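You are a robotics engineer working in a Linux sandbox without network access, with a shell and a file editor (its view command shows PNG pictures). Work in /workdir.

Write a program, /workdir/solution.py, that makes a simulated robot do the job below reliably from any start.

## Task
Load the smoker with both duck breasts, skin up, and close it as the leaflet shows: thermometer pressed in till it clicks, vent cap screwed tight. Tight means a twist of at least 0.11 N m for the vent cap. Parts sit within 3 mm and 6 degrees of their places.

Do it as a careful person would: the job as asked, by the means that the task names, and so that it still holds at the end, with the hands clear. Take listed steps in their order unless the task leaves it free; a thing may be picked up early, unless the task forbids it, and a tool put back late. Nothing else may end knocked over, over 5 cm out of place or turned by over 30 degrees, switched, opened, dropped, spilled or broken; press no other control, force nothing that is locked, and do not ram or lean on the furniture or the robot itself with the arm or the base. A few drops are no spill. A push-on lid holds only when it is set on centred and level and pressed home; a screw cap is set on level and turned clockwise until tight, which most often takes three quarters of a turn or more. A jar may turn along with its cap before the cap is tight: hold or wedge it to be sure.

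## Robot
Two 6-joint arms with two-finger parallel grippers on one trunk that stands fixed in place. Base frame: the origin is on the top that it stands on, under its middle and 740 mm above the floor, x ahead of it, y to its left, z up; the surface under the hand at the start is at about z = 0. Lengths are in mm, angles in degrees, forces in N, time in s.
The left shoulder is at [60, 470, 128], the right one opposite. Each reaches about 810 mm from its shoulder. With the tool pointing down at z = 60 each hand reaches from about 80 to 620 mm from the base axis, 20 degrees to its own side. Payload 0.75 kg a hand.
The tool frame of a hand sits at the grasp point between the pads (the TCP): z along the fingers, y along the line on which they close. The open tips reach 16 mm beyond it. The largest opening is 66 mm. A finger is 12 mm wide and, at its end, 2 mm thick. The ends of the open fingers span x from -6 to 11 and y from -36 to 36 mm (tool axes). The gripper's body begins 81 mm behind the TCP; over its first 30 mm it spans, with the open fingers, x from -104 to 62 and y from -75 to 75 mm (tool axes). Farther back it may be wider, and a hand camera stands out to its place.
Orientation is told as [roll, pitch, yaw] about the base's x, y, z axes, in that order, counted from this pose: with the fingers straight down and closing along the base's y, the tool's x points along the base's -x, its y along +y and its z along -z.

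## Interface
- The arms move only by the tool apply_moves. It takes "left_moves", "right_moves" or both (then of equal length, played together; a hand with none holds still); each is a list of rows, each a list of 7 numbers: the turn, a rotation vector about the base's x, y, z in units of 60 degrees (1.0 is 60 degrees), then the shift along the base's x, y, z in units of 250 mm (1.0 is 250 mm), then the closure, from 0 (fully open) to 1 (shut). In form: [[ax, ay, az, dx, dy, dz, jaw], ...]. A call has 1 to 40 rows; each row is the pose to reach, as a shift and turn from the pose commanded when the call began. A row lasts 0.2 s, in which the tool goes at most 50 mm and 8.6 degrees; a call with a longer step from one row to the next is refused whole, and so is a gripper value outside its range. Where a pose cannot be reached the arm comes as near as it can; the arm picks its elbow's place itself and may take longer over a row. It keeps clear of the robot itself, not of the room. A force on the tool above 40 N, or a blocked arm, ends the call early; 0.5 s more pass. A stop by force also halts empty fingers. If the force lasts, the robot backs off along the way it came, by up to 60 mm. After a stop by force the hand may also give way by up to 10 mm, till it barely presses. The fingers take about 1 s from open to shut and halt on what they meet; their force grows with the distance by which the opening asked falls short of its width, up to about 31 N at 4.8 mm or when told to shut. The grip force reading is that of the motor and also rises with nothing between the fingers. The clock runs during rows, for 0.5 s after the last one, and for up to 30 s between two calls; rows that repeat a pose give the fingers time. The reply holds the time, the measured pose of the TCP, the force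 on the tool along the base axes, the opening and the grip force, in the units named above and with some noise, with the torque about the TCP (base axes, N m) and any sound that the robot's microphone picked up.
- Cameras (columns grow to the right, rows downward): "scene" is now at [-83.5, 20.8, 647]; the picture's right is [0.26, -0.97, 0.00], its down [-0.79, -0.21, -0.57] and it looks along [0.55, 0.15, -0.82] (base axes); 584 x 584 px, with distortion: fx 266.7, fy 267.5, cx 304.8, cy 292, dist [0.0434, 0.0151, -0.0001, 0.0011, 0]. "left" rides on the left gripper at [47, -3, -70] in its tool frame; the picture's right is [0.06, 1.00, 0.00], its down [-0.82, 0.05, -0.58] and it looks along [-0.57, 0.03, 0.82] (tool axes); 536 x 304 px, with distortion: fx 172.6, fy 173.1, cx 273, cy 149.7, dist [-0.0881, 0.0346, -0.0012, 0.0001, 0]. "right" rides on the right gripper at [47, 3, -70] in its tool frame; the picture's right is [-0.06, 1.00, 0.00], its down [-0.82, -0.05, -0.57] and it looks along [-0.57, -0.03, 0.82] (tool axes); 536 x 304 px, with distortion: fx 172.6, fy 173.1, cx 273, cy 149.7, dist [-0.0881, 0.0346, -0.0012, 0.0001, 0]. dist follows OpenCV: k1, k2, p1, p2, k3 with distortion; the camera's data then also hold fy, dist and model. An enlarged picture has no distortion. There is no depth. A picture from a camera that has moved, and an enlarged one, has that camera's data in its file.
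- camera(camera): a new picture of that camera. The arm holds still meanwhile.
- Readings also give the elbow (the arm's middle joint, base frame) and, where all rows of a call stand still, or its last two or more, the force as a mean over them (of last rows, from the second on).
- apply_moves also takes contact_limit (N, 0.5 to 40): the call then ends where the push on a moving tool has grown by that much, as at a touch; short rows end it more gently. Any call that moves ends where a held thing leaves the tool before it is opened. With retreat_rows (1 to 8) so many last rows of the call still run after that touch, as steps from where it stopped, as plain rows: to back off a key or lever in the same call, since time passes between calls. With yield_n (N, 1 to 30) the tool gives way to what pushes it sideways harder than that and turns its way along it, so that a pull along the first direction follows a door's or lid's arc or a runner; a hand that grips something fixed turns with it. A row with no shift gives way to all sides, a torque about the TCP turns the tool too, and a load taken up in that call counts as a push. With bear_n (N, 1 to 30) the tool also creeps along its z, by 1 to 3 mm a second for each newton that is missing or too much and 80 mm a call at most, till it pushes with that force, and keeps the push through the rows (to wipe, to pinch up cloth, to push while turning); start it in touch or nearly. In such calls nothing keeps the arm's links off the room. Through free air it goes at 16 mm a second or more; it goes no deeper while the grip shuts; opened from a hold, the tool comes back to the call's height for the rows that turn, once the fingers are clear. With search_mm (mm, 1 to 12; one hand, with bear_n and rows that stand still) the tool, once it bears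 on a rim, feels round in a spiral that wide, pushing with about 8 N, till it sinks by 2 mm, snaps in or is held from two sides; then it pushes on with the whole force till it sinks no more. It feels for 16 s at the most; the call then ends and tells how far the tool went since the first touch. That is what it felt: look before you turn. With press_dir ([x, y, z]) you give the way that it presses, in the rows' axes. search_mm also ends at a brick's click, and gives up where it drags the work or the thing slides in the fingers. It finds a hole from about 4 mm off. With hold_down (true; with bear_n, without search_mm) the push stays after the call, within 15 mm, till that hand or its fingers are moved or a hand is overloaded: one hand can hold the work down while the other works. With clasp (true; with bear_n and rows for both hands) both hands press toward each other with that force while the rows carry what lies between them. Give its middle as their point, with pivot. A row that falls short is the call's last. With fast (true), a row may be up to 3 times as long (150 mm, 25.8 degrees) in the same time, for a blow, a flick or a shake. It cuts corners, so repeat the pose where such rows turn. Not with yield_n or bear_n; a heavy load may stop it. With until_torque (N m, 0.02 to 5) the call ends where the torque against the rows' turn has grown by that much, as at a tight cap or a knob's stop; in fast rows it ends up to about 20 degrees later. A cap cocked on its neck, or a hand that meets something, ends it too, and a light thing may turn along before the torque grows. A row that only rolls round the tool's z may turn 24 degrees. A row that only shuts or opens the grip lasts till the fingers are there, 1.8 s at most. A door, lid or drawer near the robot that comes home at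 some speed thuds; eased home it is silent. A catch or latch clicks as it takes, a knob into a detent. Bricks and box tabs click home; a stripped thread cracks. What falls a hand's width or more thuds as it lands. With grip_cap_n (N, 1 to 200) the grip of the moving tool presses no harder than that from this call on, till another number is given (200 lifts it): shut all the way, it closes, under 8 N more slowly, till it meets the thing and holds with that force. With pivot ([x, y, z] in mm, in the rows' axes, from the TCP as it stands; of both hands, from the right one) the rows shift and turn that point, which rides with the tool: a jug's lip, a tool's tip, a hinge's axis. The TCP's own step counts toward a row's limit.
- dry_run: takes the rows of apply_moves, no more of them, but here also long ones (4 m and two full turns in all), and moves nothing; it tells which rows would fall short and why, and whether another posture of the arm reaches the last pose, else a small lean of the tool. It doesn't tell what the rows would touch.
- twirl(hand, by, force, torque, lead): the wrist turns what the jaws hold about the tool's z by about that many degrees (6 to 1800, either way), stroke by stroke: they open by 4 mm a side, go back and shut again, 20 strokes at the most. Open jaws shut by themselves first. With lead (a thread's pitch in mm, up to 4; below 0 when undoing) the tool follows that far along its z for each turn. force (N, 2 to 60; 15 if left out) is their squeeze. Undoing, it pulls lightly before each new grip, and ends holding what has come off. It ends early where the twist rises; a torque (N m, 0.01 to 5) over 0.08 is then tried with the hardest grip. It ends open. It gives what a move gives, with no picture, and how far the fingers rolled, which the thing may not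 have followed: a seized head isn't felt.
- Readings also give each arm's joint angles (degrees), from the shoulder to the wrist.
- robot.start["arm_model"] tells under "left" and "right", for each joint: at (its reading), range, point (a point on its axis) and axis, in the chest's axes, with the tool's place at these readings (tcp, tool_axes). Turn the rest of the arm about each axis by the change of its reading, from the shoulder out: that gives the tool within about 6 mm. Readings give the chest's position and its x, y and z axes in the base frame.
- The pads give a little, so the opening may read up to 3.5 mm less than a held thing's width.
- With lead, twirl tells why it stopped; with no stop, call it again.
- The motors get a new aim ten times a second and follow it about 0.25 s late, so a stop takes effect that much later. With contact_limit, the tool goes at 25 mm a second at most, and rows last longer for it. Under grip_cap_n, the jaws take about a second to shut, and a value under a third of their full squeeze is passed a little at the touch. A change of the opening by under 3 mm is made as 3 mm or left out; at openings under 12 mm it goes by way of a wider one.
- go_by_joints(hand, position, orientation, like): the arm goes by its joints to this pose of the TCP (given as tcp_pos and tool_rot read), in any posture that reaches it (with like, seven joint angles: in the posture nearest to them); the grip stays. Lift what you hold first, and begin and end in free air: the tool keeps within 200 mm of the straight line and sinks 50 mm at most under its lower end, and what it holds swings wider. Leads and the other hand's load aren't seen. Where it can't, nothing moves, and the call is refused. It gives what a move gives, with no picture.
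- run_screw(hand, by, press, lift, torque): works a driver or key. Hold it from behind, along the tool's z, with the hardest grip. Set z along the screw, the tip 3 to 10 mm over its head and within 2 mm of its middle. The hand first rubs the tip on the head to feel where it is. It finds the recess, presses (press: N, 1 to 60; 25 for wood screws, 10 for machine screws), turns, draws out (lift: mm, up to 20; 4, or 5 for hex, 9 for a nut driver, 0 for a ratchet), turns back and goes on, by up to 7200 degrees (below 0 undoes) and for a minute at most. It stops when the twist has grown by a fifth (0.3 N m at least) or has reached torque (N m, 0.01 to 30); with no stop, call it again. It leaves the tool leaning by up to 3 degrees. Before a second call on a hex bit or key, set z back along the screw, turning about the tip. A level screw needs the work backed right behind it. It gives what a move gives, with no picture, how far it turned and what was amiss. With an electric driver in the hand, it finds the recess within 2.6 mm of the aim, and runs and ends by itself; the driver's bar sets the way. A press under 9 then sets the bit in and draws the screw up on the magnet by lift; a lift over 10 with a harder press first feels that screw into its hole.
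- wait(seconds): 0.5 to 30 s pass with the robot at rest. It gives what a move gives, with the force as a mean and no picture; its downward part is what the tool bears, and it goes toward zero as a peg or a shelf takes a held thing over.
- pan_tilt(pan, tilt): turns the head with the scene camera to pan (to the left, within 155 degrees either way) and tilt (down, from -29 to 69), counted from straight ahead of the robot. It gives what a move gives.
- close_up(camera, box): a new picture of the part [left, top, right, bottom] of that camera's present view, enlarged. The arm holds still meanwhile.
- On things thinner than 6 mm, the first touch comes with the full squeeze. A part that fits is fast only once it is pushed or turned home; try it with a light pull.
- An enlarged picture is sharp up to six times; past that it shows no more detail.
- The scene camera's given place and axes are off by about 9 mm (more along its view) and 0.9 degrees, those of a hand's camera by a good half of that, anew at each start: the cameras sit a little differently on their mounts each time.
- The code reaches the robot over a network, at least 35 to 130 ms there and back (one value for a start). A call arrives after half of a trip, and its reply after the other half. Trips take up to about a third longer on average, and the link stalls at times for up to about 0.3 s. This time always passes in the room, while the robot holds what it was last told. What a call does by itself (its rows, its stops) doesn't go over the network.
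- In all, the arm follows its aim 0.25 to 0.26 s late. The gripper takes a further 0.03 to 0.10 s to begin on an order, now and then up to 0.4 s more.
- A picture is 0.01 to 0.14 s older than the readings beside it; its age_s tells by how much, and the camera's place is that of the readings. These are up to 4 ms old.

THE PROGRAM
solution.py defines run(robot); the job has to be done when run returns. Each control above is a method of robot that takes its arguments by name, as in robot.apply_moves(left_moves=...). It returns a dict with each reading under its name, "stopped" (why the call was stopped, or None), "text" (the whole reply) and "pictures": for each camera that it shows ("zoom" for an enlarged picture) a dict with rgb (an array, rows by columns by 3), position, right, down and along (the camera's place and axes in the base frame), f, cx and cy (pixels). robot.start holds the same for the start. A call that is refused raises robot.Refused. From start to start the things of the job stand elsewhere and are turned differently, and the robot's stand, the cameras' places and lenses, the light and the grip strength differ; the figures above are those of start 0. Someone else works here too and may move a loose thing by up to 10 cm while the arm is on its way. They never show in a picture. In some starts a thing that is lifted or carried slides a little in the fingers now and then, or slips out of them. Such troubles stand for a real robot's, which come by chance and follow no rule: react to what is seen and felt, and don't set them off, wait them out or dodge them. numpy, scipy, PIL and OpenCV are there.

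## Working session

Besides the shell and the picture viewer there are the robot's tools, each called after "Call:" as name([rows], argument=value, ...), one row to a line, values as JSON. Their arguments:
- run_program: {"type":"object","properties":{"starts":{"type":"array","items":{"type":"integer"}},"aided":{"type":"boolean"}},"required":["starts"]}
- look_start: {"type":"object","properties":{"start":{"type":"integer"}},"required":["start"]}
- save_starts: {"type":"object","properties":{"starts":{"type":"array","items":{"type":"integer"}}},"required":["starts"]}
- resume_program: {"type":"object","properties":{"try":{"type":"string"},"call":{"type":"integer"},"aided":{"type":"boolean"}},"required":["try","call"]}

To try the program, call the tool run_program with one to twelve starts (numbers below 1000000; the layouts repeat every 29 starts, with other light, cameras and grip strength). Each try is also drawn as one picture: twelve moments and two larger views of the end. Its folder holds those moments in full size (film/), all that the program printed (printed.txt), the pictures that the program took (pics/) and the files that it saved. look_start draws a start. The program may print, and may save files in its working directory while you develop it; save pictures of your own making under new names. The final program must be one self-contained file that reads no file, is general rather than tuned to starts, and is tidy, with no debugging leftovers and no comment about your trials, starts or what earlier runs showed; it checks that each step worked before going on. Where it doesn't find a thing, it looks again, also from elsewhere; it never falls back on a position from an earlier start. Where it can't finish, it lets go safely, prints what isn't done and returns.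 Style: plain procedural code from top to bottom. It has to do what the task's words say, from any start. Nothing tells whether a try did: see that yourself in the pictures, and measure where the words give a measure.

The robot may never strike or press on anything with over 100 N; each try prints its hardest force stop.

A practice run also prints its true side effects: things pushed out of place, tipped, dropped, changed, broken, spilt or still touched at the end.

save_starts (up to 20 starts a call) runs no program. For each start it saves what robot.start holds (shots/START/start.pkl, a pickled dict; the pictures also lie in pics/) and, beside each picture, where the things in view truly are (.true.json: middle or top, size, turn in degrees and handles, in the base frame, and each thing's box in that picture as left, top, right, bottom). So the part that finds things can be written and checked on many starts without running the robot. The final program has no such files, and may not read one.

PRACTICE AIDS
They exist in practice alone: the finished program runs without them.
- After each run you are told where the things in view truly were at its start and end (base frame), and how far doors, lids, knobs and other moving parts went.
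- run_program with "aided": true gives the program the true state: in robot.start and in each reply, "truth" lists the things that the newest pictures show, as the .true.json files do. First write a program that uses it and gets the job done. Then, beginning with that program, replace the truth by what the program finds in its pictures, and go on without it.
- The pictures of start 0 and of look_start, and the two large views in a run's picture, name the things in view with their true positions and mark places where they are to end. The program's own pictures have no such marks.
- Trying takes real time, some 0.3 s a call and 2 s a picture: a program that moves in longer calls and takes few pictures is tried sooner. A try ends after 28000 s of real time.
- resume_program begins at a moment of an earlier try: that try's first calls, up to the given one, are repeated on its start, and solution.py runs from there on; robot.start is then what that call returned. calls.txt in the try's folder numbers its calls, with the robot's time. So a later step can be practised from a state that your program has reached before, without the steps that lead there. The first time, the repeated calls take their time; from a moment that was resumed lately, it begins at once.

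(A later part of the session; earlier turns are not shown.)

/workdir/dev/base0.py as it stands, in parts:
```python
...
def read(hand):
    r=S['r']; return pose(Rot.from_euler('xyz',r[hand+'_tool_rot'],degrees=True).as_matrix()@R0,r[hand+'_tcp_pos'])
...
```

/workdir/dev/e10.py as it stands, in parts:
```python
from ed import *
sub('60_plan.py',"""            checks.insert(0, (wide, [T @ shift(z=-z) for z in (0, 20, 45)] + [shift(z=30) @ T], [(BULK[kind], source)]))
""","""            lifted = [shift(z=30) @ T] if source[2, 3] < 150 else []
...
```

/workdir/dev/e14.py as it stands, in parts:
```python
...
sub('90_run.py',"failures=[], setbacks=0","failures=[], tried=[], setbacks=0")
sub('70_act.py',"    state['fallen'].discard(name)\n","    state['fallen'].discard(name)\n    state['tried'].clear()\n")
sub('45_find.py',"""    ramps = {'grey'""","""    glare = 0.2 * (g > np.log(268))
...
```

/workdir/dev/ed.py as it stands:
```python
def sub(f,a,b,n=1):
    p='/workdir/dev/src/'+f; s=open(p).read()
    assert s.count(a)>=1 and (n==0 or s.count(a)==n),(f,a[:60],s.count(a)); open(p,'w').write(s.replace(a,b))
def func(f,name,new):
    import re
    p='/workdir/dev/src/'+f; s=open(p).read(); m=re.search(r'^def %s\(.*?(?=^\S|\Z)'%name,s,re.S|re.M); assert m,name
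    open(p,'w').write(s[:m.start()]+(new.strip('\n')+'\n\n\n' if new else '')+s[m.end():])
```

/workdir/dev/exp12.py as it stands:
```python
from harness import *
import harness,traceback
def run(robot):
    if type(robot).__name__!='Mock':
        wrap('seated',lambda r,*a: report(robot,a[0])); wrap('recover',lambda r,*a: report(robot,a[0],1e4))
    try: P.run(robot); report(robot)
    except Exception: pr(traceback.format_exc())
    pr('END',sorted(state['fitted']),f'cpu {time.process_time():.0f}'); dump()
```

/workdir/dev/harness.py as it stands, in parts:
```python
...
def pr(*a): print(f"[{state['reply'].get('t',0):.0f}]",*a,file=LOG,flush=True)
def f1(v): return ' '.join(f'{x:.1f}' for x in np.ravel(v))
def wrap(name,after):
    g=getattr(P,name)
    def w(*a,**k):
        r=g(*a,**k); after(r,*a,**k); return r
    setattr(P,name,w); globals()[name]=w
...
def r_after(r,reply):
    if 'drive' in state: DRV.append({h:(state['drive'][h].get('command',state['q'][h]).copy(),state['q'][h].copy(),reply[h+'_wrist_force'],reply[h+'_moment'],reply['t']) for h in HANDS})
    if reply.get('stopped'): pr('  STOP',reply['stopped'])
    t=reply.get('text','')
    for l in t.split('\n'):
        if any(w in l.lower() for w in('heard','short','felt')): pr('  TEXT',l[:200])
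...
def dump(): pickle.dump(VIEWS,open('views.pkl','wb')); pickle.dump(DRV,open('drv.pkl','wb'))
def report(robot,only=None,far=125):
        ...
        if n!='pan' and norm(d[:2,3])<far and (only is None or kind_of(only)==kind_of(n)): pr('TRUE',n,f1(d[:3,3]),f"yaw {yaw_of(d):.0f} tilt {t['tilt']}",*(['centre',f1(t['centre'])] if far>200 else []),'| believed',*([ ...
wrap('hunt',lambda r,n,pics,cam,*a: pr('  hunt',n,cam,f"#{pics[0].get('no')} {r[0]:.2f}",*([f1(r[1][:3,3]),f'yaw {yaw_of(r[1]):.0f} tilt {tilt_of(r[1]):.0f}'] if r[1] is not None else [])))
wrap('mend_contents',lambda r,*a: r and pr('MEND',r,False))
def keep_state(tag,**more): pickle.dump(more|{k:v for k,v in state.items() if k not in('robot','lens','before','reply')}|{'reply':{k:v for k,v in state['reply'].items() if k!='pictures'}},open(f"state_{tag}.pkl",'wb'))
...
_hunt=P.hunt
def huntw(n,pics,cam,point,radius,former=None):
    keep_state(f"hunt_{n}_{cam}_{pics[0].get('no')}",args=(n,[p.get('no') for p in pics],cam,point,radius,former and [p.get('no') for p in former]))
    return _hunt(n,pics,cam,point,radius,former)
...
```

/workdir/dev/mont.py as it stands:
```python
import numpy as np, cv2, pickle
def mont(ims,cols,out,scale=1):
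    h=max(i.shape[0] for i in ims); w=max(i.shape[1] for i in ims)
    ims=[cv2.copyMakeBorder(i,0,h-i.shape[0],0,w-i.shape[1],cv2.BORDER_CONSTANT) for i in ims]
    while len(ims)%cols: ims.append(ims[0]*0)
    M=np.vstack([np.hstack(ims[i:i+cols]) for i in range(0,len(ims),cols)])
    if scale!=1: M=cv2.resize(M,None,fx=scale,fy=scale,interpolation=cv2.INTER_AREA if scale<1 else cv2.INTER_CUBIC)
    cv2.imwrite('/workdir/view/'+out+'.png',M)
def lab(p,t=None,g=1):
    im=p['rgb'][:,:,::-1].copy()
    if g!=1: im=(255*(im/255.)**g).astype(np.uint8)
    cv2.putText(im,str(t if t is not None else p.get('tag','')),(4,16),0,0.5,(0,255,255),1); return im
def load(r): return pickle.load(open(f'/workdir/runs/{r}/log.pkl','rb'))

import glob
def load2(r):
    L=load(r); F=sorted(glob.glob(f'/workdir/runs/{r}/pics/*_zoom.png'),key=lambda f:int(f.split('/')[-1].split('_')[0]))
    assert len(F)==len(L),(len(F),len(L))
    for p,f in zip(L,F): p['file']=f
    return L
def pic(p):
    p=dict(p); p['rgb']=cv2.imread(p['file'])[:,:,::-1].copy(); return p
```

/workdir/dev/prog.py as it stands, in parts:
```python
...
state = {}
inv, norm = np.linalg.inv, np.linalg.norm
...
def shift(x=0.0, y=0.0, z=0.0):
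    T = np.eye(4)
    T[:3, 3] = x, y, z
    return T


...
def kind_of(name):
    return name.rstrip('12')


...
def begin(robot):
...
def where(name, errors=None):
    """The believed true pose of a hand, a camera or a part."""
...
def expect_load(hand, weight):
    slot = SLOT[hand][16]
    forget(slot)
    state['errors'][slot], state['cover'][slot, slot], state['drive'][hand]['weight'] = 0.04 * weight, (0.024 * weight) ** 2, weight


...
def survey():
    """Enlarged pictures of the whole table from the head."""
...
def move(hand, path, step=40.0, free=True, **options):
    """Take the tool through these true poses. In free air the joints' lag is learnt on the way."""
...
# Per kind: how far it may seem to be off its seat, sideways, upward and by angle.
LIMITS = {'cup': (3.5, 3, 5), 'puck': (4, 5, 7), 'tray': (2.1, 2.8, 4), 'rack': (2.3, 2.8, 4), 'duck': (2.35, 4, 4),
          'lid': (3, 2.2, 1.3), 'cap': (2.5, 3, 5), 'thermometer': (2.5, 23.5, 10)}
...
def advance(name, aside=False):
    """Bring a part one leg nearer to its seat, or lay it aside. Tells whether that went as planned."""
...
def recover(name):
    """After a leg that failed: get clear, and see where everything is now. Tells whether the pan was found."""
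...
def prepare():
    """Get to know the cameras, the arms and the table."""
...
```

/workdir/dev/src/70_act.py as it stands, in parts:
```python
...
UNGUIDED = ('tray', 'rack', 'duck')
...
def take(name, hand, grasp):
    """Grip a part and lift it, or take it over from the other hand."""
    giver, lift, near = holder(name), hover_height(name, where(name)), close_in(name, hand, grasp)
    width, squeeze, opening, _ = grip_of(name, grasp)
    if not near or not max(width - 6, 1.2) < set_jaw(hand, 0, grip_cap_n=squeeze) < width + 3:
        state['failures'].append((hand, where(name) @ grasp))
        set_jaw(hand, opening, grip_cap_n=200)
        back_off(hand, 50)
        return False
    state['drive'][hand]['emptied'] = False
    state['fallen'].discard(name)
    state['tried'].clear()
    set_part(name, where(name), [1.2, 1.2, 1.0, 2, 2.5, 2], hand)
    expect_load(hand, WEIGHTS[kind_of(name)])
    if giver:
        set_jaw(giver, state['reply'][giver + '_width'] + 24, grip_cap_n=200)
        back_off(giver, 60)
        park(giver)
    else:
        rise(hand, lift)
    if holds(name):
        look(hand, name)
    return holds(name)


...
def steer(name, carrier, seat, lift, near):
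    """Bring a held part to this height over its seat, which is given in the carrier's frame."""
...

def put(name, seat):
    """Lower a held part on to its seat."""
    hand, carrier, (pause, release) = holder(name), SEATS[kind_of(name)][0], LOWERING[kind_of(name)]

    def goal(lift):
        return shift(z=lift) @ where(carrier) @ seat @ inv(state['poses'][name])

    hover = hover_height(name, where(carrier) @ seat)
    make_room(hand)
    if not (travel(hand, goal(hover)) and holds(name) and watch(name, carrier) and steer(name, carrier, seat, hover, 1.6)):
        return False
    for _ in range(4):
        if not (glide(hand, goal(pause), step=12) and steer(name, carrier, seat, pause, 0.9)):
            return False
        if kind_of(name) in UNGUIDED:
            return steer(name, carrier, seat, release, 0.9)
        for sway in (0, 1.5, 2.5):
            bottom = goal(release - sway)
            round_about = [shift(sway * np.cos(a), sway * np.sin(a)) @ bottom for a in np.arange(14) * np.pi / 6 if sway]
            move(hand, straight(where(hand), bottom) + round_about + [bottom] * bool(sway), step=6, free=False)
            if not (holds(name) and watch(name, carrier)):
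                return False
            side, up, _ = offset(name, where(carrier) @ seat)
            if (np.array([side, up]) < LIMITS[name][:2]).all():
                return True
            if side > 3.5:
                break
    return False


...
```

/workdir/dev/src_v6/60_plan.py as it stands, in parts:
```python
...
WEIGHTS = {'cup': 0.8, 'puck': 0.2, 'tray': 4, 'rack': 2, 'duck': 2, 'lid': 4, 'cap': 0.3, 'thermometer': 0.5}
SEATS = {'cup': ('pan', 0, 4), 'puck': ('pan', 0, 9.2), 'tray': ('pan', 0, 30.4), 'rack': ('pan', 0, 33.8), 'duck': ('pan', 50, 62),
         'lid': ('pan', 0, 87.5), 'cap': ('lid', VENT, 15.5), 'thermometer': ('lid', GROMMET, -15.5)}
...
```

```bash
cd /workdir/dev; cat t31.py; python t31.py tray 028 | tail -22; python t31.py rack 028 | tail -16; python t31.py duck 028 | tail -30
```

```text
from off import *
np.set_printoptions(precision=1)
rows=[]
for d in sorted(sum((glob.glob(f'/workdir/runs/{p}_start*') for p in sys.argv[2:]),[])):
    if not os.path.exists(d+'/views.pkl'): continue
    L=open(d+'/log.txt').read().split('\n'); V=pickle.load(open(d+'/views.pkl','rb')); D=pickle.load(open(d+'/drv.pkl','rb')); no=0; rel=None
    for i,l in enumerate(L):
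        w=l.split()
        if len(w)<4: continue
        if w[1].startswith('see#'): no=int(w[1][4:])
        if w[1]=='PUT' and w[3]=='True' and w[2].startswith(sys.argv[1]):
            vs=[v for v in V if v['no']<=no]; A=[v for v in vs if v['name']==w[2]][-1]; Pn=[v for v in vs if v['name']=='pan'][-1]['W']; h=A['held']; t=float(w[0][1:-1])
            k=max(j for j,x in enumerate(D) if x[h][4]<=t+.5); tool=links(h,D[k][h][1])[2]; rel=(A['W'],Pn,h,tool,[x for x in L[i-3:i] if ' off ' in x][-1].split(),L[i+1].split()[-3:],(links(h,D[k+1][h][1])[2]-tool)[:3,3])
        if w[1]=='SEATED' and w[2].startswith(sys.argv[1]) and rel:
            W,Pn,h,tool,o,mv,jm=rel; vs=[v for v in V if v['no']<=no]; B=[v for v in vs if v['name']==w[2]][-1]['W']; P2=[v for v in vs if v['name']=='pan'][-1]['W']
            dd=Pn[:3,:3]@((inv(P2)@B)-(inv(Pn)@W))[:3,3]; ax=unit(tool[:2,0]); M=np.array([ax,[ax[1],-ax[0]]]); out=unit((tool[:3,3]-SHOULDER[h])[:2]); O=np.array([out,[-out[1],out[0]]])
            rows.append(np.r_[M@dd[:2],O@dd[:2],float(o[4]),M@W[:2,2]*57,float(o[10][1:-1]),tilt_of(tool@DOWN),M@jm[:2],jm[2],np.degrees(np.arccos(ax@out))]); rel=None
R=np.array(rows); R=R[norm(R[:,:2],axis=1)<6]
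print('dx dy(tool) | drad dtan | up tiltx tilty Fz lean jawx jawy jawz axis'); print(R.mean(0)); print(R.std(0)); print(np.round(np.corrcoef(R.T)[:4]*100).astype(int)); print(R[np.argsort(-norm(R[:,:2],axis=1))[:10]])
dx dy(tool) | drad dtan | up tiltx tilty Fz lean jawx jawy jawz axis
[ -0.5  -0.5   0.5  -0.5   1.2  -0.1  -0.1  -1.6   5.7  -0.3  -0.2   1.1 153. ]
[ 1.4  1.   1.2  1.2  0.6  0.4  0.2  3.8  5.2  0.9  0.5  2.8 36.9]
[[100 -48 -96 -54  -5  -3  -3  17   5  21   5 -12  -3]
 [-48 100  34  93  -1  -9  34   5  23  -5  35 -23 -26]
 [-96  34 100  43   0  17   1 -26  -3 -34 -13  18  17]
 [-54  93  43 100  -6  -2  37  -8  10 -25  30  -7 -10]]
[[ -3.5   0.7   2.9   2.1   0.5  -0.6  -0.1  -2.    7.   -1.1  -0.7   0.3 156.3]
 [  0.5  -3.2  -0.1  -3.2   1.7   0.1  -0.1  -3.2   0.9   0.1  -0.9   4.6 172.7]
 [ -2.7  -0.8   2.6  -1.2   0.5  -0.1  -0.2  -5.9   1.9  -0.6  -0.2   3.5 170.1]
 [ -2.7  -0.3   2.7  -0.1   1.5   0.8   0.   -3.6   3.6  -0.9  -0.2   4.2 175.7]
 [ -1.9   1.1   1.3   1.8   2.4   0.4   0.1  -4.6   2.1  -0.9   0.8   3.5 156.8]
 [  0.7  -1.1  -0.5  -1.1   0.6   0.3   0.   -6.    2.8  -0.8  -0.    3.9 174. ]
 [  0.8  -0.9  -0.   -1.2   0.9   0.4   0.   -1.6  12.8  -1.   -0.1   0.7 138. ]
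 [  0.6  -1.1  -0.5  -1.1   0.8  -0.6  -0.4   1.8   1.4   0.4  -0.2  -0.2 176.6]
 [ -1.1  -0.1   0.6  -1.    2.3  -1.   -0.3  10.   10.2   2.2  -1.2  -7.2 125.2]
 [ -0.2  -1.1   0.5  -1.    1.4   0.2  -0.3  -2.9   2.4  -1.9  -0.3   0.9 166.9]]
[ -0.3   0.4   0.4   0.4   1.2  -0.    0.1   1.2   5.9   0.3   0.1   0.  141.2]
[ 0.4  0.5  0.4  0.4  0.7  0.3  0.2  5.   5.4  1.5  1.5  1.4 33.2]
[[100  11 -56 -21  -4  33  40   1  18   9  -5  14 -28]
 [ 11 100  19  72  71 -29  33  -5   2  37  50 -12  50]
 [-56  19 100  18  13  -9 -34 -15  48  23  36  -7 -21]
 [-21  72  18 100  49 -22  12 -34 -34   8  23  26  46]]
[[  0.4   1.2  -0.2   1.3   2.   -0.1   0.3  -4.7   1.4   0.8  -0.1   1.9 168.1]
 [ -0.5   1.    1.    0.5   2.3  -0.5   0.    6.1  18.9   3.2   1.3  -2.3 138.4]
 [ -0.4   1.    0.9   0.6   1.9  -0.   -0.   -2.8  11.2  -0.7   1.1   0.3 142.2]
 [ -1.   -0.    0.8   0.7   0.6  -0.4  -0.1   0.4   6.   -1.4  -0.7   0.2 133.3]
 [ -1.   -0.3   0.9   0.4   1.    0.1  -0.   -1.6   2.3   0.1  -0.8   0.4 137.3]
 [ -0.3   1.    0.5   0.9   2.2   0.2   0.1  -1.7   2.   -0.3  -0.1  -0.  167.6]
 [ -0.1   0.8   0.5   0.7   0.8  -0.1   0.1   7.    3.    1.    1.   -1.2 154.1]
 [ -0.8   0.2   0.4   0.7   0.9   0.1   0.   -2.7   1.    0.1   0.1   1.8 135.9]
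 [  0.6  -0.3   0.6  -0.    0.1   0.6   0.   -4.   16.9   0.3  -0.3   2.1  30. ]
 [  0.1  -0.5  -0.4  -0.2   1.1  -0.   -0.1   9.5   4.3  -2.4  -3.7  -1.7 129.1]]
dx dy(tool) | drad dtan | up tiltx tilty Fz lean jawx jawy jawz axis
[  0.3  -0.1  -0.3  -0.2   2.   -0.1   0.1  -0.   11.6  -0.1  -0.1   0.3 144.4]
[ 0.7  0.6  0.7  0.6  0.6  0.3  0.3  4.3  8.9  0.7  0.6  1.3 32.6]
[[100  27 -92  -6 -27  23  21  23 -17  14  24 -33  10]
 [ 27 100 -40   1  -4 -16  12 -16  32   4  21  10 -55]
 [-92 -40 100  -1  16  -8 -13 -19  16 -13 -26  20 -15]
 [ -6   1  -1 100   3 -10   5  -5 -28  11   8   5  32]]
[[  0.7   2.   -1.1  -1.8   2.2  -0.5  -0.1  -3.5  32.   -0.7  -0.4   2.2  50.3]
 [  2.   -0.3  -1.9   0.8   0.3   0.3   0.4   1.5   8.4  -0.3  -0.5  -0.2 149.9]
 [ -1.6  -0.5   1.4   0.9   2.9  -0.7  -0.4  -2.3  17.7  -0.5  -1.4   2.3 130. ]
 [  1.2   0.1  -1.   -0.7   1.8   0.2   0.   -2.7  17.2   0.3   0.1   0.5 138.3]
 [  0.1  -1.2  -0.5  -1.1   2.1  -0.2  -0.2   2.1  16.   -0.   -0.1  -0.4 161.8]
 [  1.1   0.3  -1.1   0.3   1.6  -0.4   0.1   2.1   2.8   0.2   0.   -0.7 177. ]
 [  1.1   0.1  -0.7  -0.9   1.5   0.2  -0.    3.   16.3  -0.2  -0.5  -2.2 122.4]
 [  0.9  -0.6  -0.8  -0.7   1.6   0.    0.1  -1.9   2.8  -2.6  -0.2   1.3 173.3]
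 [  0.1  -1.    0.6  -0.8   1.9  -0.1  -0.2   2.8  20.5   0.5   0.2  -1.  135.1]
 [  0.9  -0.4  -0.9  -0.4   2.5  -0.5   0.1  -1.6   3.8   0.2   0.   -0.1 177.4]]
```

```bash
cd /workdir/dev; cat > e16.py <<'EOF'
from ed import *
sub('70_act.py','''        if kind_of(name) in UNGUIDED:
            return steer(name, carrier, seat, release, 0.9)
''','''        if kind_of(name) in UNGUIDED:
            return steer(name, carrier, seat, release, 0.9) and (name != 'tray' or land(hand, goal(-0.5)))
''')
sub('70_act.py','''def put(name''','''def land(hand, T):
    """Go down to a pose at which the load stands on its support, so that the arm won't spring up on letting go."""
    goal = shift(z=T[2, 3] - where(hand)[2, 3]) @ where(hand)
    expect_load(hand, 0.0)
    return move(hand, [goal], step=4, free=False)


def put(name''')
sub('60_plan.py',"'rack': ('pan', 0, 33.8)","'rack': ('pan', 0, 34.4)")
EOF
python e16.py; ./build.sh; cat > exp14.py <<'EOF'
from harness import *
import harness,traceback
MODE=[0]; _land=P.land
def land(h,T):
    if MODE[0]==0: return True
    A=where(h); r=_land(h,T@np.eye(4) if MODE[0]==1 else shift(z=-1.5)@T); pr('LAND',f1((where(h)-A)[:3,3]),state['reply'][h+'_wrist_force']); return r
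P.land=land
def run(robot):
    wrap('seated',lambda r,*a: report(robot,a[0])); wrap('put',lambda r,*a: report(robot,a[0]))
    s=int(os.getcwd().split('start')[-1])
    try:
        begin(robot); P.prepare(); state.update(before=survey()); k=0
        for i in range(10):
            MODE[0]=(k+s)%3; pr('MODE',MODE[0]); n0=N[0]; state['failures']=[]
            ok=P.advance('tray')
            if state['parent'].get('tray')=='pan': k+=1
            elif not ok: P.recover('tray')
            state['fitted'].discard('tray')
            if k>=6: break
    except Exception: pr(traceback.format_exc())
    pr('END'); dump()
EOF
cat ../solution.py; sed -i 's/exp12/exp14/' ../solution.py
```

```text
import sys; sys.path.insert(0,'/workdir/dev')
from exp12 import run
```

Call:
run_program(starts=[348,349,350,352,356,359,360,368], aided=true)

```text
start 348: the program ran to its end; ended at 302 s after 330 calls; force stops 0; side effects: none; picture: runs/029_start348/film.png
truly, at the start (base frame, mm): smoker pan middle [319.0, 218.0, 47.0], turned -89.0 degrees; steel cup middle [227.0, 439.0, 17.0], turned -53.0 degrees; oak chip puck middle [381.0, 404.0, 19.0], turned 178.0 degrees; drip tray middle [239.0, 620.0, 20.0], turned 90.0 degrees; wire rack middle [460.0, 610.0, 37.0], turned -90.0 degrees; duck breast middle [132.0, -14.0, 13.0], turned 147.0 degrees; duck breast middle [280.0, -155.0, 22.0], turned -93.0 degrees; smoker lid middle [443.0, -90.0, 29.0], turned -90.0 degrees; dial thermometer middle [238.0, -226.0, 34.0], turned -90.0 degrees; vent cap middle [314.0, 14.0, 18.0], turned -3.0 degrees; blue tea towel middle [324.0, -389.0, 27.0], its own corners [[218.0, -320.0, 1.0], [353.0, -393.0, 1.0], [464.0, -375.0, 4.0], [229.0, -360.0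, 38.0]], 15% lying open; rack board middle [373.0, 565.0, 5.0], turned -90.0 degrees; duck board middle [373.0, -110.0, 22.0], turned -90.0 degrees; smoker leaflet middle [643.0, 220.0, 133.0], turned -90.0 degrees
truly, at the end (base frame, mm): smoker pan middle [319.0, 218.0, 47.0], turned -89.0 degrees; steel cup middle [227.0, 439.0, 17.0], turned -53.0 degrees; oak chip puck middle [381.0, 404.0, 19.0], turned 178.0 degrees; drip tray middle [320.0, 216.0, 41.0], turned 91.0 degrees; wire rack middle [460.0, 610.0, 37.0], turned -90.0 degrees; duck breast middle [132.0, -14.0, 13.0], turned 147.0 degrees; duck breast middle [280.0, -155.0, 22.0], turned -93.0 degrees; smoker lid middle [443.0, -90.0, 29.0], turned -90.0 degrees; dial thermometer middle [238.0, -226.0, 34.0], turned -90.0 degrees; vent cap middle [314.0, 14.0, 18.0], turned -3.0 degrees; blue tea towel middle [324.0, -389.0, 27.0], its own corners [[218.0, -320.0, 1.0], [353.0, -393.0, 1.0], [464.0, -375.0, 4.0], [229.0, -360.0, 38.0]], 15% lying open; rack board middle [373.0, 565.0, 5.0], turned -90.0 degrees

start 349: the program ran to its end; ended at 344 s after 365 calls; force stops 0; side effects: none; picture: runs/029_start349/film.png
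truly, at the start (base frame, mm): smoker pan middle [324.0, 10.0, 47.0], turned 161.0 degrees; steel cup middle [270.0, 220.0, 17.0], turned 68.0 degrees; oak chip puck middle [444.0, 218.0, 19.0], turned 156.0 degrees; drip tray middle [277.0, 409.0, 20.0], turned -87.0 degrees; wire rack middle [442.0, 419.0, 37.0], turned -87.0 degrees; duck breast middle [239.0, -270.0, 22.0], turned -91.0 degrees; duck breast middle [270.0, -364.0, 22.0], turned -90.0 degrees; smoker lid middle [430.0, -290.0, 29.0], turned -87.0 degrees; dial thermometer middle [257.0, -439.0, 35.0], turned -87.0 degrees; vent cap middle [217.0, -205.0, 18.0], turned 34.0 degrees; duck board middle [361.0, -314.0, 22.0], turned -87.0 degrees; smoker leaflet middle [641.0, 5.0, 133.0], turned -91.0 degrees; rack board middle [357.0, 369.0, 5.0], turned -87.0 degrees
truly, at the end (base frame, mm): smoker pan middle [324.0, 10.0, 47.0], turned 161.0 degrees; steel cup middle [270.0, 220.0, 17.0], turned 68.0 degrees; oak chip puck middle [444.0, 218.0, 19.0], turned 156.0 degrees; drip tray middle [324.0, 9.0, 41.0], turned 161.0 degrees; wire rack middle [442.0, 419.0, 37.0], turned -87.0 degrees; duck breast middle [239.0, -270.0, 22.0], turned -91.0 degrees; duck breast middle [270.0, -364.0, 22.0], turned -90.0 degrees; smoker lid middle [430.0, -290.0, 29.0], turned -87.0 degrees; dial thermometer middle [257.0, -439.0, 35.0], turned -87.0 degrees; vent cap middle [217.0, -205.0, 18.0], turned 34.0 degrees; blue tea towel middle [324.0, -589.0, 27.0], its own corners [[218.0, -520.0, 1.0], [353.0, -593.0, 1.0], [464.0, -575.0, 4.0], [229.0, -560.0, 38.0]], 15% lying open; rack board middle [357.0, 369.0, 5.0], turned -87.0 degrees; duck board middle [361.0, -314.0, 22.0], turned -87.0 degrees

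start 350: the program ran to its end; ended at 25 s after 31 calls; force stops 0; side effects: none; picture: runs/029_start350/film.png
truly, at the start (base frame, mm): smoker pan middle [386.0, 74.0, 47.0], turned -90.0 degrees; steel cup middle [263.0, 285.0, 17.0], turned -90.0 degrees; oak chip puck middle [457.0, 293.0, 19.0], turned -101.0 degrees; drip tray middle [295.0, 460.0, 20.0], turned -90.0 degrees; wire rack middle [460.0, 460.0, 37.0], turned -90.0 degrees; duck breast middle [100.0, -114.0, 13.0], turned 0.0 degrees; duck breast middle [280.0, -305.0, 22.0], turned -93.0 degrees; smoker lid middle [493.0, -291.0, 29.0], turned 13.0 degrees; dial thermometer middle [296.0, -470.0, 27.0], turned -130.0 degrees; vent cap middle [134.0, -333.0, 9.0], turned 116.0 degrees; duck board middle [373.0, -260.0, 22.0], turned -90.0 degrees; rack board middle [373.0, 415.0, 5.0], turned -90.0 degrees; smoker leaflet middle [651.0, 86.0, 133.0], turned -90.0 degrees
truly, at the end (base frame, mm): smoker pan middle [386.0, 74.0, 47.0], turned -90.0 degrees; steel cup middle [263.0, 285.0, 17.0], turned -90.0 degrees; oak chip puck middle [457.0, 293.0, 19.0], turned -101.0 degrees; drip tray middle [295.0, 460.0, 20.0], turned -90.0 degrees; wire rack middle [460.0, 460.0, 37.0], turned -90.0 degrees; duck breast middle [100.0, -114.0, 13.0], turned 0.0 degrees; duck breast middle [280.0, -305.0, 22.0], turned -93.0 degrees; smoker lid middle [493.0, -291.0, 29.0], turned 13.0 degrees; dial thermometer middle [296.0, -470.0, 27.0], turned -130.0 degrees; vent cap middle [134.0, -333.0, 9.0], turned 116.0 degrees; blue tea towel middle [324.0, -539.0, 26.0], its own corners [[218.0, -470.0, 1.0], [353.0, -544.0, 1.0], [463.0, -526.0, 4.0], [229.0, -509.0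, 37.0]], 15% lying open; rack board middle [373.0, 415.0, 5.0], turned -90.0 degrees; duck board middle [373.0, -260.0, 22.0], turned -90.0 degrees

start 352: the program ran to its end; ended at 399 s after 463 calls; force stops 0; side effects: none; picture: runs/029_start352/film.png
truly, at the start (base frame, mm): smoker pan middle [333.0, 65.0, 47.0], turned -155.0 degrees; steel cup middle [294.0, 300.0, 17.0], turned -89.0 degrees; oak chip puck middle [431.0, 294.0, 19.0], turned -98.0 degrees; drip tray middle [296.0, 476.0, 20.0], turned -93.0 degrees; wire rack middle [460.0, 460.0, 37.0], turned -90.0 degrees; duck breast middle [199.0, -296.0, 19.0], turned -73.0 degrees; duck breast middle [315.0, -337.0, 22.0], turned 6.0 degrees; smoker lid middle [443.0, -249.0, 29.0], turned -89.0 degrees; dial thermometer middle [233.0, -377.0, 22.0], turned -16.0 degrees; vent cap middle [260.0, -122.0, 18.0], turned -74.0 degrees; duck board middle [374.0, -270.0, 22.0], turned -89.0 degrees; rack board middle [373.0, 415.0, 5.0], turned -90.0 degrees; smoker leaflet middle [646.0, 106.0, 133.0], turned -90.0 degrees
truly, at the end (base frame, mm): smoker pan middle [333.0, 65.0, 47.0], turned -155.0 degrees; steel cup middle [294.0, 300.0, 17.0], turned -89.0 degrees; oak chip puck middle [431.0, 294.0, 19.0], turned -98.0 degrees; drip tray middle [333.0, 65.0, 41.0], turned -155.0 degrees; wire rack middle [460.0, 460.0, 37.0], turned -90.0 degrees; duck breast middle [199.0, -296.0, 19.0], turned -73.0 degrees; duck breast middle [315.0, -337.0, 22.0], turned 6.0 degrees; smoker lid middle [443.0, -249.0, 29.0], turned -89.0 degrees; dial thermometer middle [233.0, -377.0, 22.0], turned -16.0 degrees; vent cap middle [260.0, -122.0, 18.0], turned -74.0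 degrees; blue tea towel middle [324.0, -539.0, 27.0], its own corners [[218.0, -469.0, 1.0], [353.0, -543.0, 1.0], [464.0, -525.0, 4.0], [230.0, -510.0, 38.0]], 15% lying open; rack board middle [373.0, 415.0, 5.0], turned -90.0 degrees; duck board middle [374.0, -270.0, 22.0], turned -89.0 degrees

start 356: the program ran to its end; ended at 176 s after 191 calls; force stops 0; side effects: none; picture: runs/029_start356/film.png
truly, at the start (base frame, mm): smoker pan middle [313.0, 39.0, 47.0], turned 23.0 degrees; steel cup middle [263.0, 235.0, 17.0], turned -90.0 degrees; oak chip puck middle [341.0, 227.0, 19.0], turned -65.0 degrees; drip tray middle [295.0, 410.0, 20.0], turned -90.0 degrees; wire rack middle [460.0, 410.0, 37.0], turned -90.0 degrees; duck breast middle [256.0, -272.0, 22.0], turned -84.0 degrees; duck breast middle [258.0, -362.0, 22.0], turned -92.0 degrees; smoker lid middle [420.0, -294.0, 29.0], turned -89.0 degrees; dial thermometer middle [242.0, -437.0, 35.0], turned -89.0 degrees; vent cap middle [297.0, -182.0, 18.0], turned 67.0 degrees; duck board middle [350.0, -315.0, 22.0], turned -89.0 degrees; smoker leaflet middle [643.0, 17.0, 133.0], turned -90.0 degrees; rack board middle [373.0, 365.0, 5.0], turned -90.0 degrees
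truly, at the end (base frame, mm): smoker pan middle [313.0, 39.0, 47.0], turned 23.0 degrees; steel cup middle [263.0, 235.0, 17.0], turned -90.0 degrees; oak chip puck middle [341.0, 227.0, 19.0], turned -65.0 degrees; drip tray middle [313.0, 40.0, 41.0], turned -157.0 degrees; wire rack middle [460.0, 410.0, 37.0], turned -90.0 degrees; duck breast middle [256.0, -272.0, 22.0], turned -84.0 degrees; duck breast middle [258.0, -362.0, 22.0], turned -92.0 degrees; smoker lid middle [420.0, -294.0, 29.0], turned -89.0 degrees; dial thermometer middle [242.0, -437.0, 35.0], turned -89.0 degrees; vent cap middle [297.0, -182.0, 18.0], turned 67.0 degrees; blue tea towel middle [324.0, -589.0, 27.0], its own corners [[218.0, -519.0, 1.0], [353.0, -593.0, 1.0], [464.0, -575.0, 4.0], [230.0, -560.0, 38.0]], 15% lying open; rack board middle [373.0, 365.0, 5.0], turned -90.0 degrees; duck board middle [350.0, -315.0, 22.0], turned -89.0 degrees

start 359: the program ran to its end; ended at 331 s after 360 calls; force stops 1, the hardest at 40 N; side effects: none; picture: runs/029_start359/film.png
truly, at the start (base frame, mm): smoker pan middle [332.0, 19.0, 47.0], turned -46.0 degrees; steel cup middle [265.0, 243.0, 17.0], turned -89.0 degrees; oak chip puck middle [385.0, 259.0, 19.0], turned -32.0 degrees; drip tray middle [296.0, 419.0, 20.0], turned -89.0 degrees; wire rack middle [461.0, 420.0, 37.0], turned -89.0 degrees; duck breast middle [272.0, -267.0, 22.0], turned -84.0 degrees; duck breast middle [232.0, -358.0, 22.0], turned 81.0 degrees; smoker lid middle [435.0, -289.0, 29.0], turned -89.0 degrees; dial thermometer middle [257.0, -432.0, 35.0], turned -89.0 degrees; vent cap middle [138.0, -223.0, 9.0], turned 18.0 degrees; duck board middle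 [365.0, -310.0, 22.0], turned -89.0 degrees; rack board middle [374.0, 374.0, 5.0], turned -89.0 degrees; smoker leaflet middle [651.0, 10.0, 133.0], turned -90.0 degrees
truly, at the end (base frame, mm): smoker pan middle [332.0, 19.0, 47.0], turned -46.0 degrees; steel cup middle [265.0, 243.0, 17.0], turned -89.0 degrees; oak chip puck middle [385.0, 259.0, 19.0], turned -32.0 degrees; drip tray middle [333.0, 18.0, 41.0], turned 134.0 degrees; wire rack middle [461.0, 420.0, 37.0], turned -89.0 degrees; duck breast middle [272.0, -267.0, 22.0], turned -84.0 degrees; duck breast middle [232.0, -358.0, 22.0], turned 81.0 degrees; smoker lid middle [435.0, -289.0, 29.0], turned -89.0 degrees; dial thermometer middle [257.0, -432.0, 35.0], turned -89.0 degrees; vent cap middle [138.0, -223.0, 9.0], turned 18.0 degrees; blue tea towel middle [324.0, -589.0, 27.0], its own corners [[218.0, -519.0, 1.0], [353.0, -593.0, 1.0], [464.0, -575.0, 4.0], [230.0, -560.0, 38.0]], 15% lying open; rack board middle [374.0, 374.0, 5.0], turned -89.0 degrees; duck board middle [365.0, -310.0, 22.0], turned -89.0 degrees

start 360: the program ran to its end; ended at 399 s after 416 calls; force stops 0; side effects: none; picture: runs/029_start360/film.png
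truly, at the start (base frame, mm): smoker pan middle [351.0, 14.0, 47.0], turned -18.0 degrees; steel cup middle [236.0, 225.0, 17.0], turned -103.0 degrees; oak chip puck middle [404.0, 232.0, 19.0], turned -96.0 degrees; drip tray middle [288.0, 395.0, 20.0], turned -89.0 degrees; wire rack middle [453.0, 399.0, 37.0], turned -89.0 degrees; duck breast middle [280.0, -265.0, 22.0], turned -85.0 degrees; duck breast middle [280.0, -355.0, 22.0], turned -93.0 degrees; smoker lid middle [443.0, -290.0, 29.0], turned -90.0 degrees; dial thermometer middle [263.0, -430.0, 35.0], turned -90.0 degrees; vent cap middle [125.0, -333.0, 9.0], turned -83.0 degrees; duck board middle [373.0, -310.0, 22.0], turned -90.0 degrees; rack board middle [367.0, 352.0, 5.0], turned -89.0 degrees; smoker leaflet middle [643.0, 20.0, 133.0], turned -90.0 degrees
truly, at the end (base frame, mm): smoker pan middle [351.0, 14.0, 47.0], turned -18.0 degrees; steel cup middle [236.0, 225.0, 17.0], turned -103.0 degrees; oak chip puck middle [404.0, 232.0, 19.0], turned -96.0 degrees; drip tray middle [350.0, 14.0, 41.0], turned 161.0 degrees; wire rack middle [453.0, 399.0, 37.0], turned -89.0 degrees; duck breast middle [280.0, -265.0, 22.0], turned -85.0 degrees; duck breast middle [280.0, -355.0, 22.0], turned -93.0 degrees; smoker lid middle [443.0, -290.0, 29.0], turned -90.0 degrees; dial thermometer middle [263.0, -430.0, 35.0], turned -90.0 degrees; vent cap middle [125.0, -333.0, 9.0], turned -83.0 degrees; blue tea towel middle [324.0, -589.0, 27.0], its own corners [[218.0, -519.0, 1.0], [353.0, -593.0, 1.0], [464.0, -575.0, 4.0], [230.0, -560.0, 38.0]], 15% lying open; rack board middle [367.0, 352.0, 5.0], turned -89.0 degrees; duck board middle [373.0, -310.0, 22.0], turned -90.0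 degrees

start 368: the program ran to its end; ended at 349 s after 367 calls; force stops 0; side effects: none; picture: runs/029_start368/film.png
truly, at the start (base frame, mm): smoker pan middle [343.0, 71.0, 47.0], turned -154.0 degrees; steel cup middle [306.0, 273.0, 17.0], turned -25.0 degrees; oak chip puck middle [430.0, 279.0, 19.0], turned 111.0 degrees; drip tray middle [295.0, 460.0, 20.0], turned -90.0 degrees; wire rack middle [460.0, 460.0, 37.0], turned -90.0 degrees; duck breast middle [282.0, -168.0, 22.0], turned 106.0 degrees; duck breast middle [280.0, -305.0, 22.0], turned -93.0 degrees; smoker lid middle [511.0, -297.0, 29.0], turned 91.0 degrees; dial thermometer middle [363.0, -381.0, 22.0], turned -111.0 degrees; vent cap middle [154.0, -135.0, 9.0], turned 96.0 degrees; duck board middle [373.0, -260.0, 22.0], turned -90.0 degrees; rack board middle [373.0, 415.0, 5.0], turned -90.0 degrees; smoker leaflet middle [647.0, 132.0, 133.0], turned -88.0 degrees
truly, at the end (base frame, mm): smoker pan middle [343.0, 71.0, 47.0], turned -154.0 degrees; steel cup middle [306.0, 273.0, 17.0], turned -25.0 degrees; oak chip puck middle [430.0, 279.0, 19.0], turned 111.0 degrees; drip tray middle [344.0, 73.0, 41.0], turned -154.0 degrees; wire rack middle [460.0, 460.0, 37.0], turned -90.0 degrees; duck breast middle [282.0, -168.0, 22.0], turned 106.0 degrees; duck breast middle [280.0, -305.0, 22.0], turned -93.0 degrees; smoker lid middle [511.0, -297.0, 29.0], turned 91.0 degrees; dial thermometer middle [363.0, -381.0, 22.0], turned -111.0 degrees; vent cap middle [154.0, -135.0, 9.0], turned 96.0 degrees; blue tea towel middle [324.0, -539.0, 27.0], its own corners [[218.0, -470.0, 1.0], [353.0, -543.0, 1.0], [464.0, -525.0, 4.0],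 [229.0, -510.0, 38.0]], 15% lying open; rack board middle [373.0, 415.0, 5.0], turned -90.0 degrees; duck board middle [373.0, -260.0, 22.0], turned -90.0 degrees
```

```bash
cd /workdir/runs; tail -n 16 029_start350/log.txt | cut -c1-200; tail -n 14 029_start356/log.txt | cut -c1-200; grep -n -B8 -A4 STOP 029_start359/log.txt | cut -c1-160; grep -h "thermometer scene" 029_start368/log.txt | head -3
```

```text
    begin(robot); P.prepare(); state.update(before=survey()); k=0
                  ~~~~~~~~~^^
  File "/workdir/dev/prog.py", line 1950, in prepare
    if not (all(calibrate_fingers(hand) or calibrate_fingers(hand) for hand in HANDS) and (take_stock() or take_stock())):
                                                                                           ~~~~~~~~~~^^
  File "/workdir/dev/harness.py", line 9, in w
    r=g(*a,**k); after(r,*a,**k); return r
  File "/workdir/dev/prog.py", line 1435, in take_stock
    worth, T = hunt(name, pictures, 'scene', TABLE_AREAS, 110, [*state['poses'], 'leaflet'])
               ~~~~^^^^^^^^^^^^^^^^^^^^^^^^^^^^^^^^^^^^^^^^^^^^^^^^^^^^^^^^^^^^^^^^^^^^^^^^^
  File "/workdir/dev/harness.py", line 77, in huntw
    keep_state(f"hunt_{n}_{cam}_{pics[0].get('no')}",args=(n,[p.get('no') for p in pics],cam,point,radius,former and [p.get('no') for p in former]))
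                                                                                                                      ^^^^^
AttributeError: 'str' object has no attribute 'get'

[10] END
    matches = [hunt(name, pictures, 'scene', [place], radius, former=state['before']) for place, radius in areas]
               ~~~~^^^^^^^^^^^^^^^^^^^^^^^^^^^^^^^^^^^^^^^^^^^^^^^^^^^^^^^^^^^^^^^^^^
  File "/workdir/dev/harness.py", line 78, in huntw
    return _hunt(n,pics,cam,point,radius,former)
  File "/workdir/dev/harness.py", line 9, in w
    r=g(*a,**k); after(r,*a,**k); return r
  File "/workdir/dev/prog.py", line 876, in hunt
    covers = covers_for([other for other in covered or set(SMALL) - state['fitted'] if other != name], camera)
  File "/workdir/dev/prog.py", line 810, in covers_for
    clouds = [carry(where(name), outline(EDGES[kind_of(name)], (inv(where(name)) @ eye)[:3, 3])[0]) for name in names if name in state['poses']]
                                                                                                                         ^^^^^^^^^^^^^^^^^^^^^^
TypeError: unhashable type: 'dict'

[174] END
68-[87]   see#52 l tray ok q0.63 n63 m1.5 d 0.2 0.3 0.0 0.2 -0.5 -0.1
69-[87]   see#52 l pan none q0.00 n0 m0.0 d 0.0 0.0 0.0 0.0 0.0 0.0
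70-[87]   see#53 s tray ok q0.56 n41 m0.5 d 0.1 -0.2 0.4 0.1 -0.1 -0.1
71-[87]   see#53 s pan ok q0.70 n149 m0.3 d 0.0 -0.0 -0.1 -0.0 0.0 0.0
72-[87]   off tray 0.5 0.5 0.3 xy 0.5 0.0 F (8.5, np.float64(0.1))
73-[89] LAND 0.4 -0.6 1.9 [3.0, -4.0, 18.4]
74-[89] PUT tray True cpu 20
75-[89] TRUE tray 0.7 0.7 30.5 yaw -180 tilt 0 | believed 1.3 -0.1 32.8 tilt 1
76:[90]   STOP stopped in row 1 (left hand): the force on the tool passed its limit at 40 N (the readings are from after the stop); the commanded pose is now th
77-[90]   jaw l 28 -> 21.8 F0.0 moved -0.4 0.4 -1.2
78-[94]   jaw l 66 -> 65.6 F0.0 moved 0.1 -0.6 2.9
79-[94]   see#55 l pan ok q0.68 n79 m1.5 d -0.4 -1.8 1.9 -0.1 -0.1 -0.2
80-[94]   see#55 l tray ok q0.81 n158 m0.5 d 0.6 0.4 -0.4 -0.3 -0.1 -0.4
[11]   detect thermometer scene #9 0.51 356.3 -371.0 1.5 yaw -28 tilt 61
```

```bash
cd /workdir/dev; python - <<'EOF'
s=open('harness.py').read()
i=s.index('def huntw'); s=s[:i]+'''def huntw(n,pics,cam,points,radius,covered=None,former=None):
    keep_state(f"hunt_{n}_{cam}_{pics[0].get('no')}",args=(n,[p.get('no') for p in pics],cam,points,radius,former and [p.get('no') for p in former]))
    return _hunt(n,pics,cam,points,radius,covered,former)
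P.hunt=huntw
'''
s=s.replace("wrap('hunt',lambda r,n,pics,cam,*a:","wrap('hunt',lambda r,n,pics,cam,*a,**k:")
open('harness.py','w').write(s)
EOF
cat > t35.py <<'EOF'
from off import *
R=[]
for d in sorted(glob.glob('/workdir/runs/%s_*'%sys.argv[1])):
    L=[l.split() for l in open(d+'/log.txt')]; cur={}
    for w in L:
        if len(w)<2: continue
        if w[1]=='MODE': cur={'m':int(w[2]),'F':np.nan}
        if w[1]=='LAND': cur['F']=float(w[-1][:-1])
        if w[1]=='off' and 'pre' not in cur: cur['bel']=np.array(w[7:9],float); cur['up']=float(w[4])
        if w[1]=='PUT': cur['put']=w[3]
        if w[1]=='SEATED': cur['seated']=w[4]
        if w[1]=='TRUE' and w[2]=='tray' and cur.get('put')=='True':
            k='post' if 'seated' in cur else 'pre'; cur[k]=np.array(w[3:6],float)
            if k=='post': cur['est']=np.array(w[12:14],float); R.append((d[-3:],cur)); cur={}
for m in range(3):
    X=np.array([np.r_[c['bel'],c['pre'],c['post'][:2],c['est'],c['F'],int(s)] for s,c in R if c['m']==m])
    print('mode',m,len(X),'rms believed %.2f true pre %.2f post %.2f shift %.2f esterr %.2f'%tuple(np.sqrt((v**2).mean()) for v in (X[:,:2],X[:,2:4],X[:,5:7],X[:,5:7]-X[:,2:4],X[:,7:9]-X[:,5:7])))
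    print('  post',np.sort(norm(X[:,5:7],axis=1))); print('  zpre',X[:,4]); print('  F',X[:,9])
EOF
python t35.py 029
```

```text
mode 0 13 rms believed 0.36 true pre 0.90 post 0.96 shift 0.20 esterr 0.66
  post [0.  0.  0.  0.9 1.  1.  1.  1.4 1.4 1.4 2.  2.2 2.3]
  zpre [33.5 31.5 31.5 34.5 30.5 32.5 33.5 30.5 30.5 33.5 35.5 33.5 31.5]
  F [nan nan nan nan nan nan nan nan nan nan nan nan nan]
mode 1 12 rms believed 0.36 true pre 1.08 post 1.27 shift 0.59 esterr 0.85
  post [0.  1.  1.4 1.4 1.4 1.4 2.  2.3 2.3 2.3 2.3 2.3]
  zpre [30.5 30.5 30.5 30.5 30.5 30.5 30.5 30.5 30.5 30.5 30.5 30.5]
  F [16.  11.8 15.9 15.8 16.1 13.2 13.6 11.8  8.2 11.1 17.5 15.4]
mode 2 13 rms believed 0.34 true pre 1.51 post 1.61 shift 0.40 esterr 0.75
  post [1.  1.  1.4 1.4 2.  2.  2.2 2.2 2.3 2.3 3.1 3.2 3.6]
  zpre [30.5 30.5 30.5 30.5 30.5 30.5 30.5 30.5 30.5 30.5 30.5 30.5 30.5]
  F [13.5 14.2 15.1 13.1 18.5 18.6 18.1 18.4  7.5 15.2 18.  18.7 15.1]
```

```bash
cd /workdir/dev; cat > e17.py <<'EOF'
from ed import *
sub('70_act.py'," and (name != 'tray' or land(hand, goal(-0.5)))","")
func('70_act.py','land','')
sub('70_act.py',"'tray': (2.1, 2.8, 4), 'rack': (2.3, 2.8, 4), 'duck': (2.35, 4, 4)","'tray': (2.0, 2.8, 4), 'rack': (2.2, 2.8, 4), 'duck': (2.2, 4, 4)")
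EOF
python e17.py; ./build.sh; timeout 500 python mock.py exp12 2 2>&1 | tail -3; cp prog.py ../solution.py; python -m pyflakes prog.py 2>&1 | head; cat lg.py t19.py
```

```text
The smoker is loaded and closed.
== 2 435s 528c cpu 13 cup:l0 puc:l0 tra:l0 rac:l0 duc:l8 duc:r24 lid:r0 >170,0 lid:l0 the:r164 the:l24 >98,0 cap:r16 >110,0 cap:l8
python3.13: No module named pyflakes
# python lg.py RUN [START]: short log
import sys,glob,re
for d in sorted(glob.glob(f'/workdir/runs/{sys.argv[1]}_start{sys.argv[2] if len(sys.argv)>2 else "*"}')):
    s=int(d.split('start')[1]); L=open(d+'/log.txt').read(); out=[]; TR={}; last=None
    for l in L.split('\n'):
        m=re.match(r'\[(\d+)\] +(.*)',l)
        if not m: continue
        t,w=m.group(1),m.group(2).split()
        if not w: continue
        if w[0]=='PLAN': last=w
        if w[0]=='TAKE' and 'True' in w: out.append(f"{w[1][:2]}{w[1][-1] if 'duck' in w[1] else ''}:{w[2][0]}{last[5] if len(last)>5 else ''}")
        if w[0] in('SET_DOWN','HAND_OVER') and 'True' in w: out.append('>')
        if w[0]=='STOP': out.append(f"[{t} {'SLIP' if 'left the' in l else 'STOP '+l.split('): ')[-1][:44]}]")
        if w[0]=='TEXT' and 'snap' not in l: out.append(f"[{t} {l.split('TEXT')[1][-60:].strip() if 'reach' in l else w[-1]}]")
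        if w[0].isupper() and ('False' in w or 'None' in w or 'none' in w) and w[0] not in('RECOVER',) and not(w[0]=='SCREW_STROKE' and 'False' in w): out.append(f"[{t} {' '.join(w[:w.index('cpu')-1] if 'cpu' in w else w).lower()}]")
        if w[0]=='TRUE': TR[w[1]]=w[2:]
        if w[0]=='END': out.append(f'END t{t} cpu{w[-1]}')
    print(f'== {s} L{s%29}',' '.join(out)[:900])
    print('     ',' | '.join(f"{n[:3]} {float(v[0]):.0f},{float(v[1]):.0f},{float(v[2]):.0f}"+(f" y{(int(v[4])+90)%180-90}" if n[:3] in('tra','rac','duc','lid') else '')+(f" t{v[6]}" if v[6]!='0' else '') for n,v in TR.items()))
    if 'Traceback' in L: print(L[L.index('Traceback'):][-700:])
# final true offsets, against the pan and against the part beneath
from off import *
import re
rows=[]
for d in sorted(sum((glob.glob(f'/workdir/runs/{p}_start*') for p in sys.argv[1:]),[])):
    TR={}
    if not os.path.exists(d+'/log.txt'): continue
    for l in open(d+'/log.txt'):
        w=l.split()
        if len(w)>8 and w[1]=='TRUE' and 'centre' not in w:
            n=w[2]; x,y,z=map(float,w[3:6]); n=n if 'duck' not in n else 'duck+' if x>0 else 'duck-'
            TR[n]=(x,y,z,(float(w[7])+90)%180-90)
    if not {'tray','rack','duck+','duck-'}<=TR.keys(): continue
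    T={n:shift(*v[:3])@turn(z=v[3]) for n,v in TR.items()}
    def o(a,b,x=0): return norm((inv(T[b] if b else np.eye(4))@T[a])[:2,3]-[x,0])
    r=[o('tray',None),o('rack',None),o('rack','tray'),o('duck+',None,50),o('duck-',None,-50),o('duck+','rack',50),o('duck-','rack',-50)]; rows.append(r); print(d[-12:],np.array(r),np.array([TR[n][3] for n in('tray','rack','duck+','duck-')]))
print('tray/pan rack/pan rack/tray duck/pan x2 duck/rack x2: rms',np.sqrt((np.array(rows)**2).mean(0)),'max',np.max(rows,0))
```

```bash
cd /workdir/runs; for r in 024 025 026 027 028; do echo -n "$r: "; for d in ${r}_start*; do s=${d#*start}; echo -n "$((s%29)) "; done; echo; done; printf "import sys; sys.path.insert(0,'/workdir/dev')\nfrom exp12 import run\n" > ../solution.py
```

```text
024: 1 2 7 10 12 13 
025: 0 3 4 5 6 8 9 11 14 15 16 17 
026: 18 19 20 21 22 23 24 25 26 27 28 0 
027: 0 1 2 3 4 5 6 7 8 9 10 11 
028: 0 2 3 5 6 9 10 15 17 20 25 28 
```

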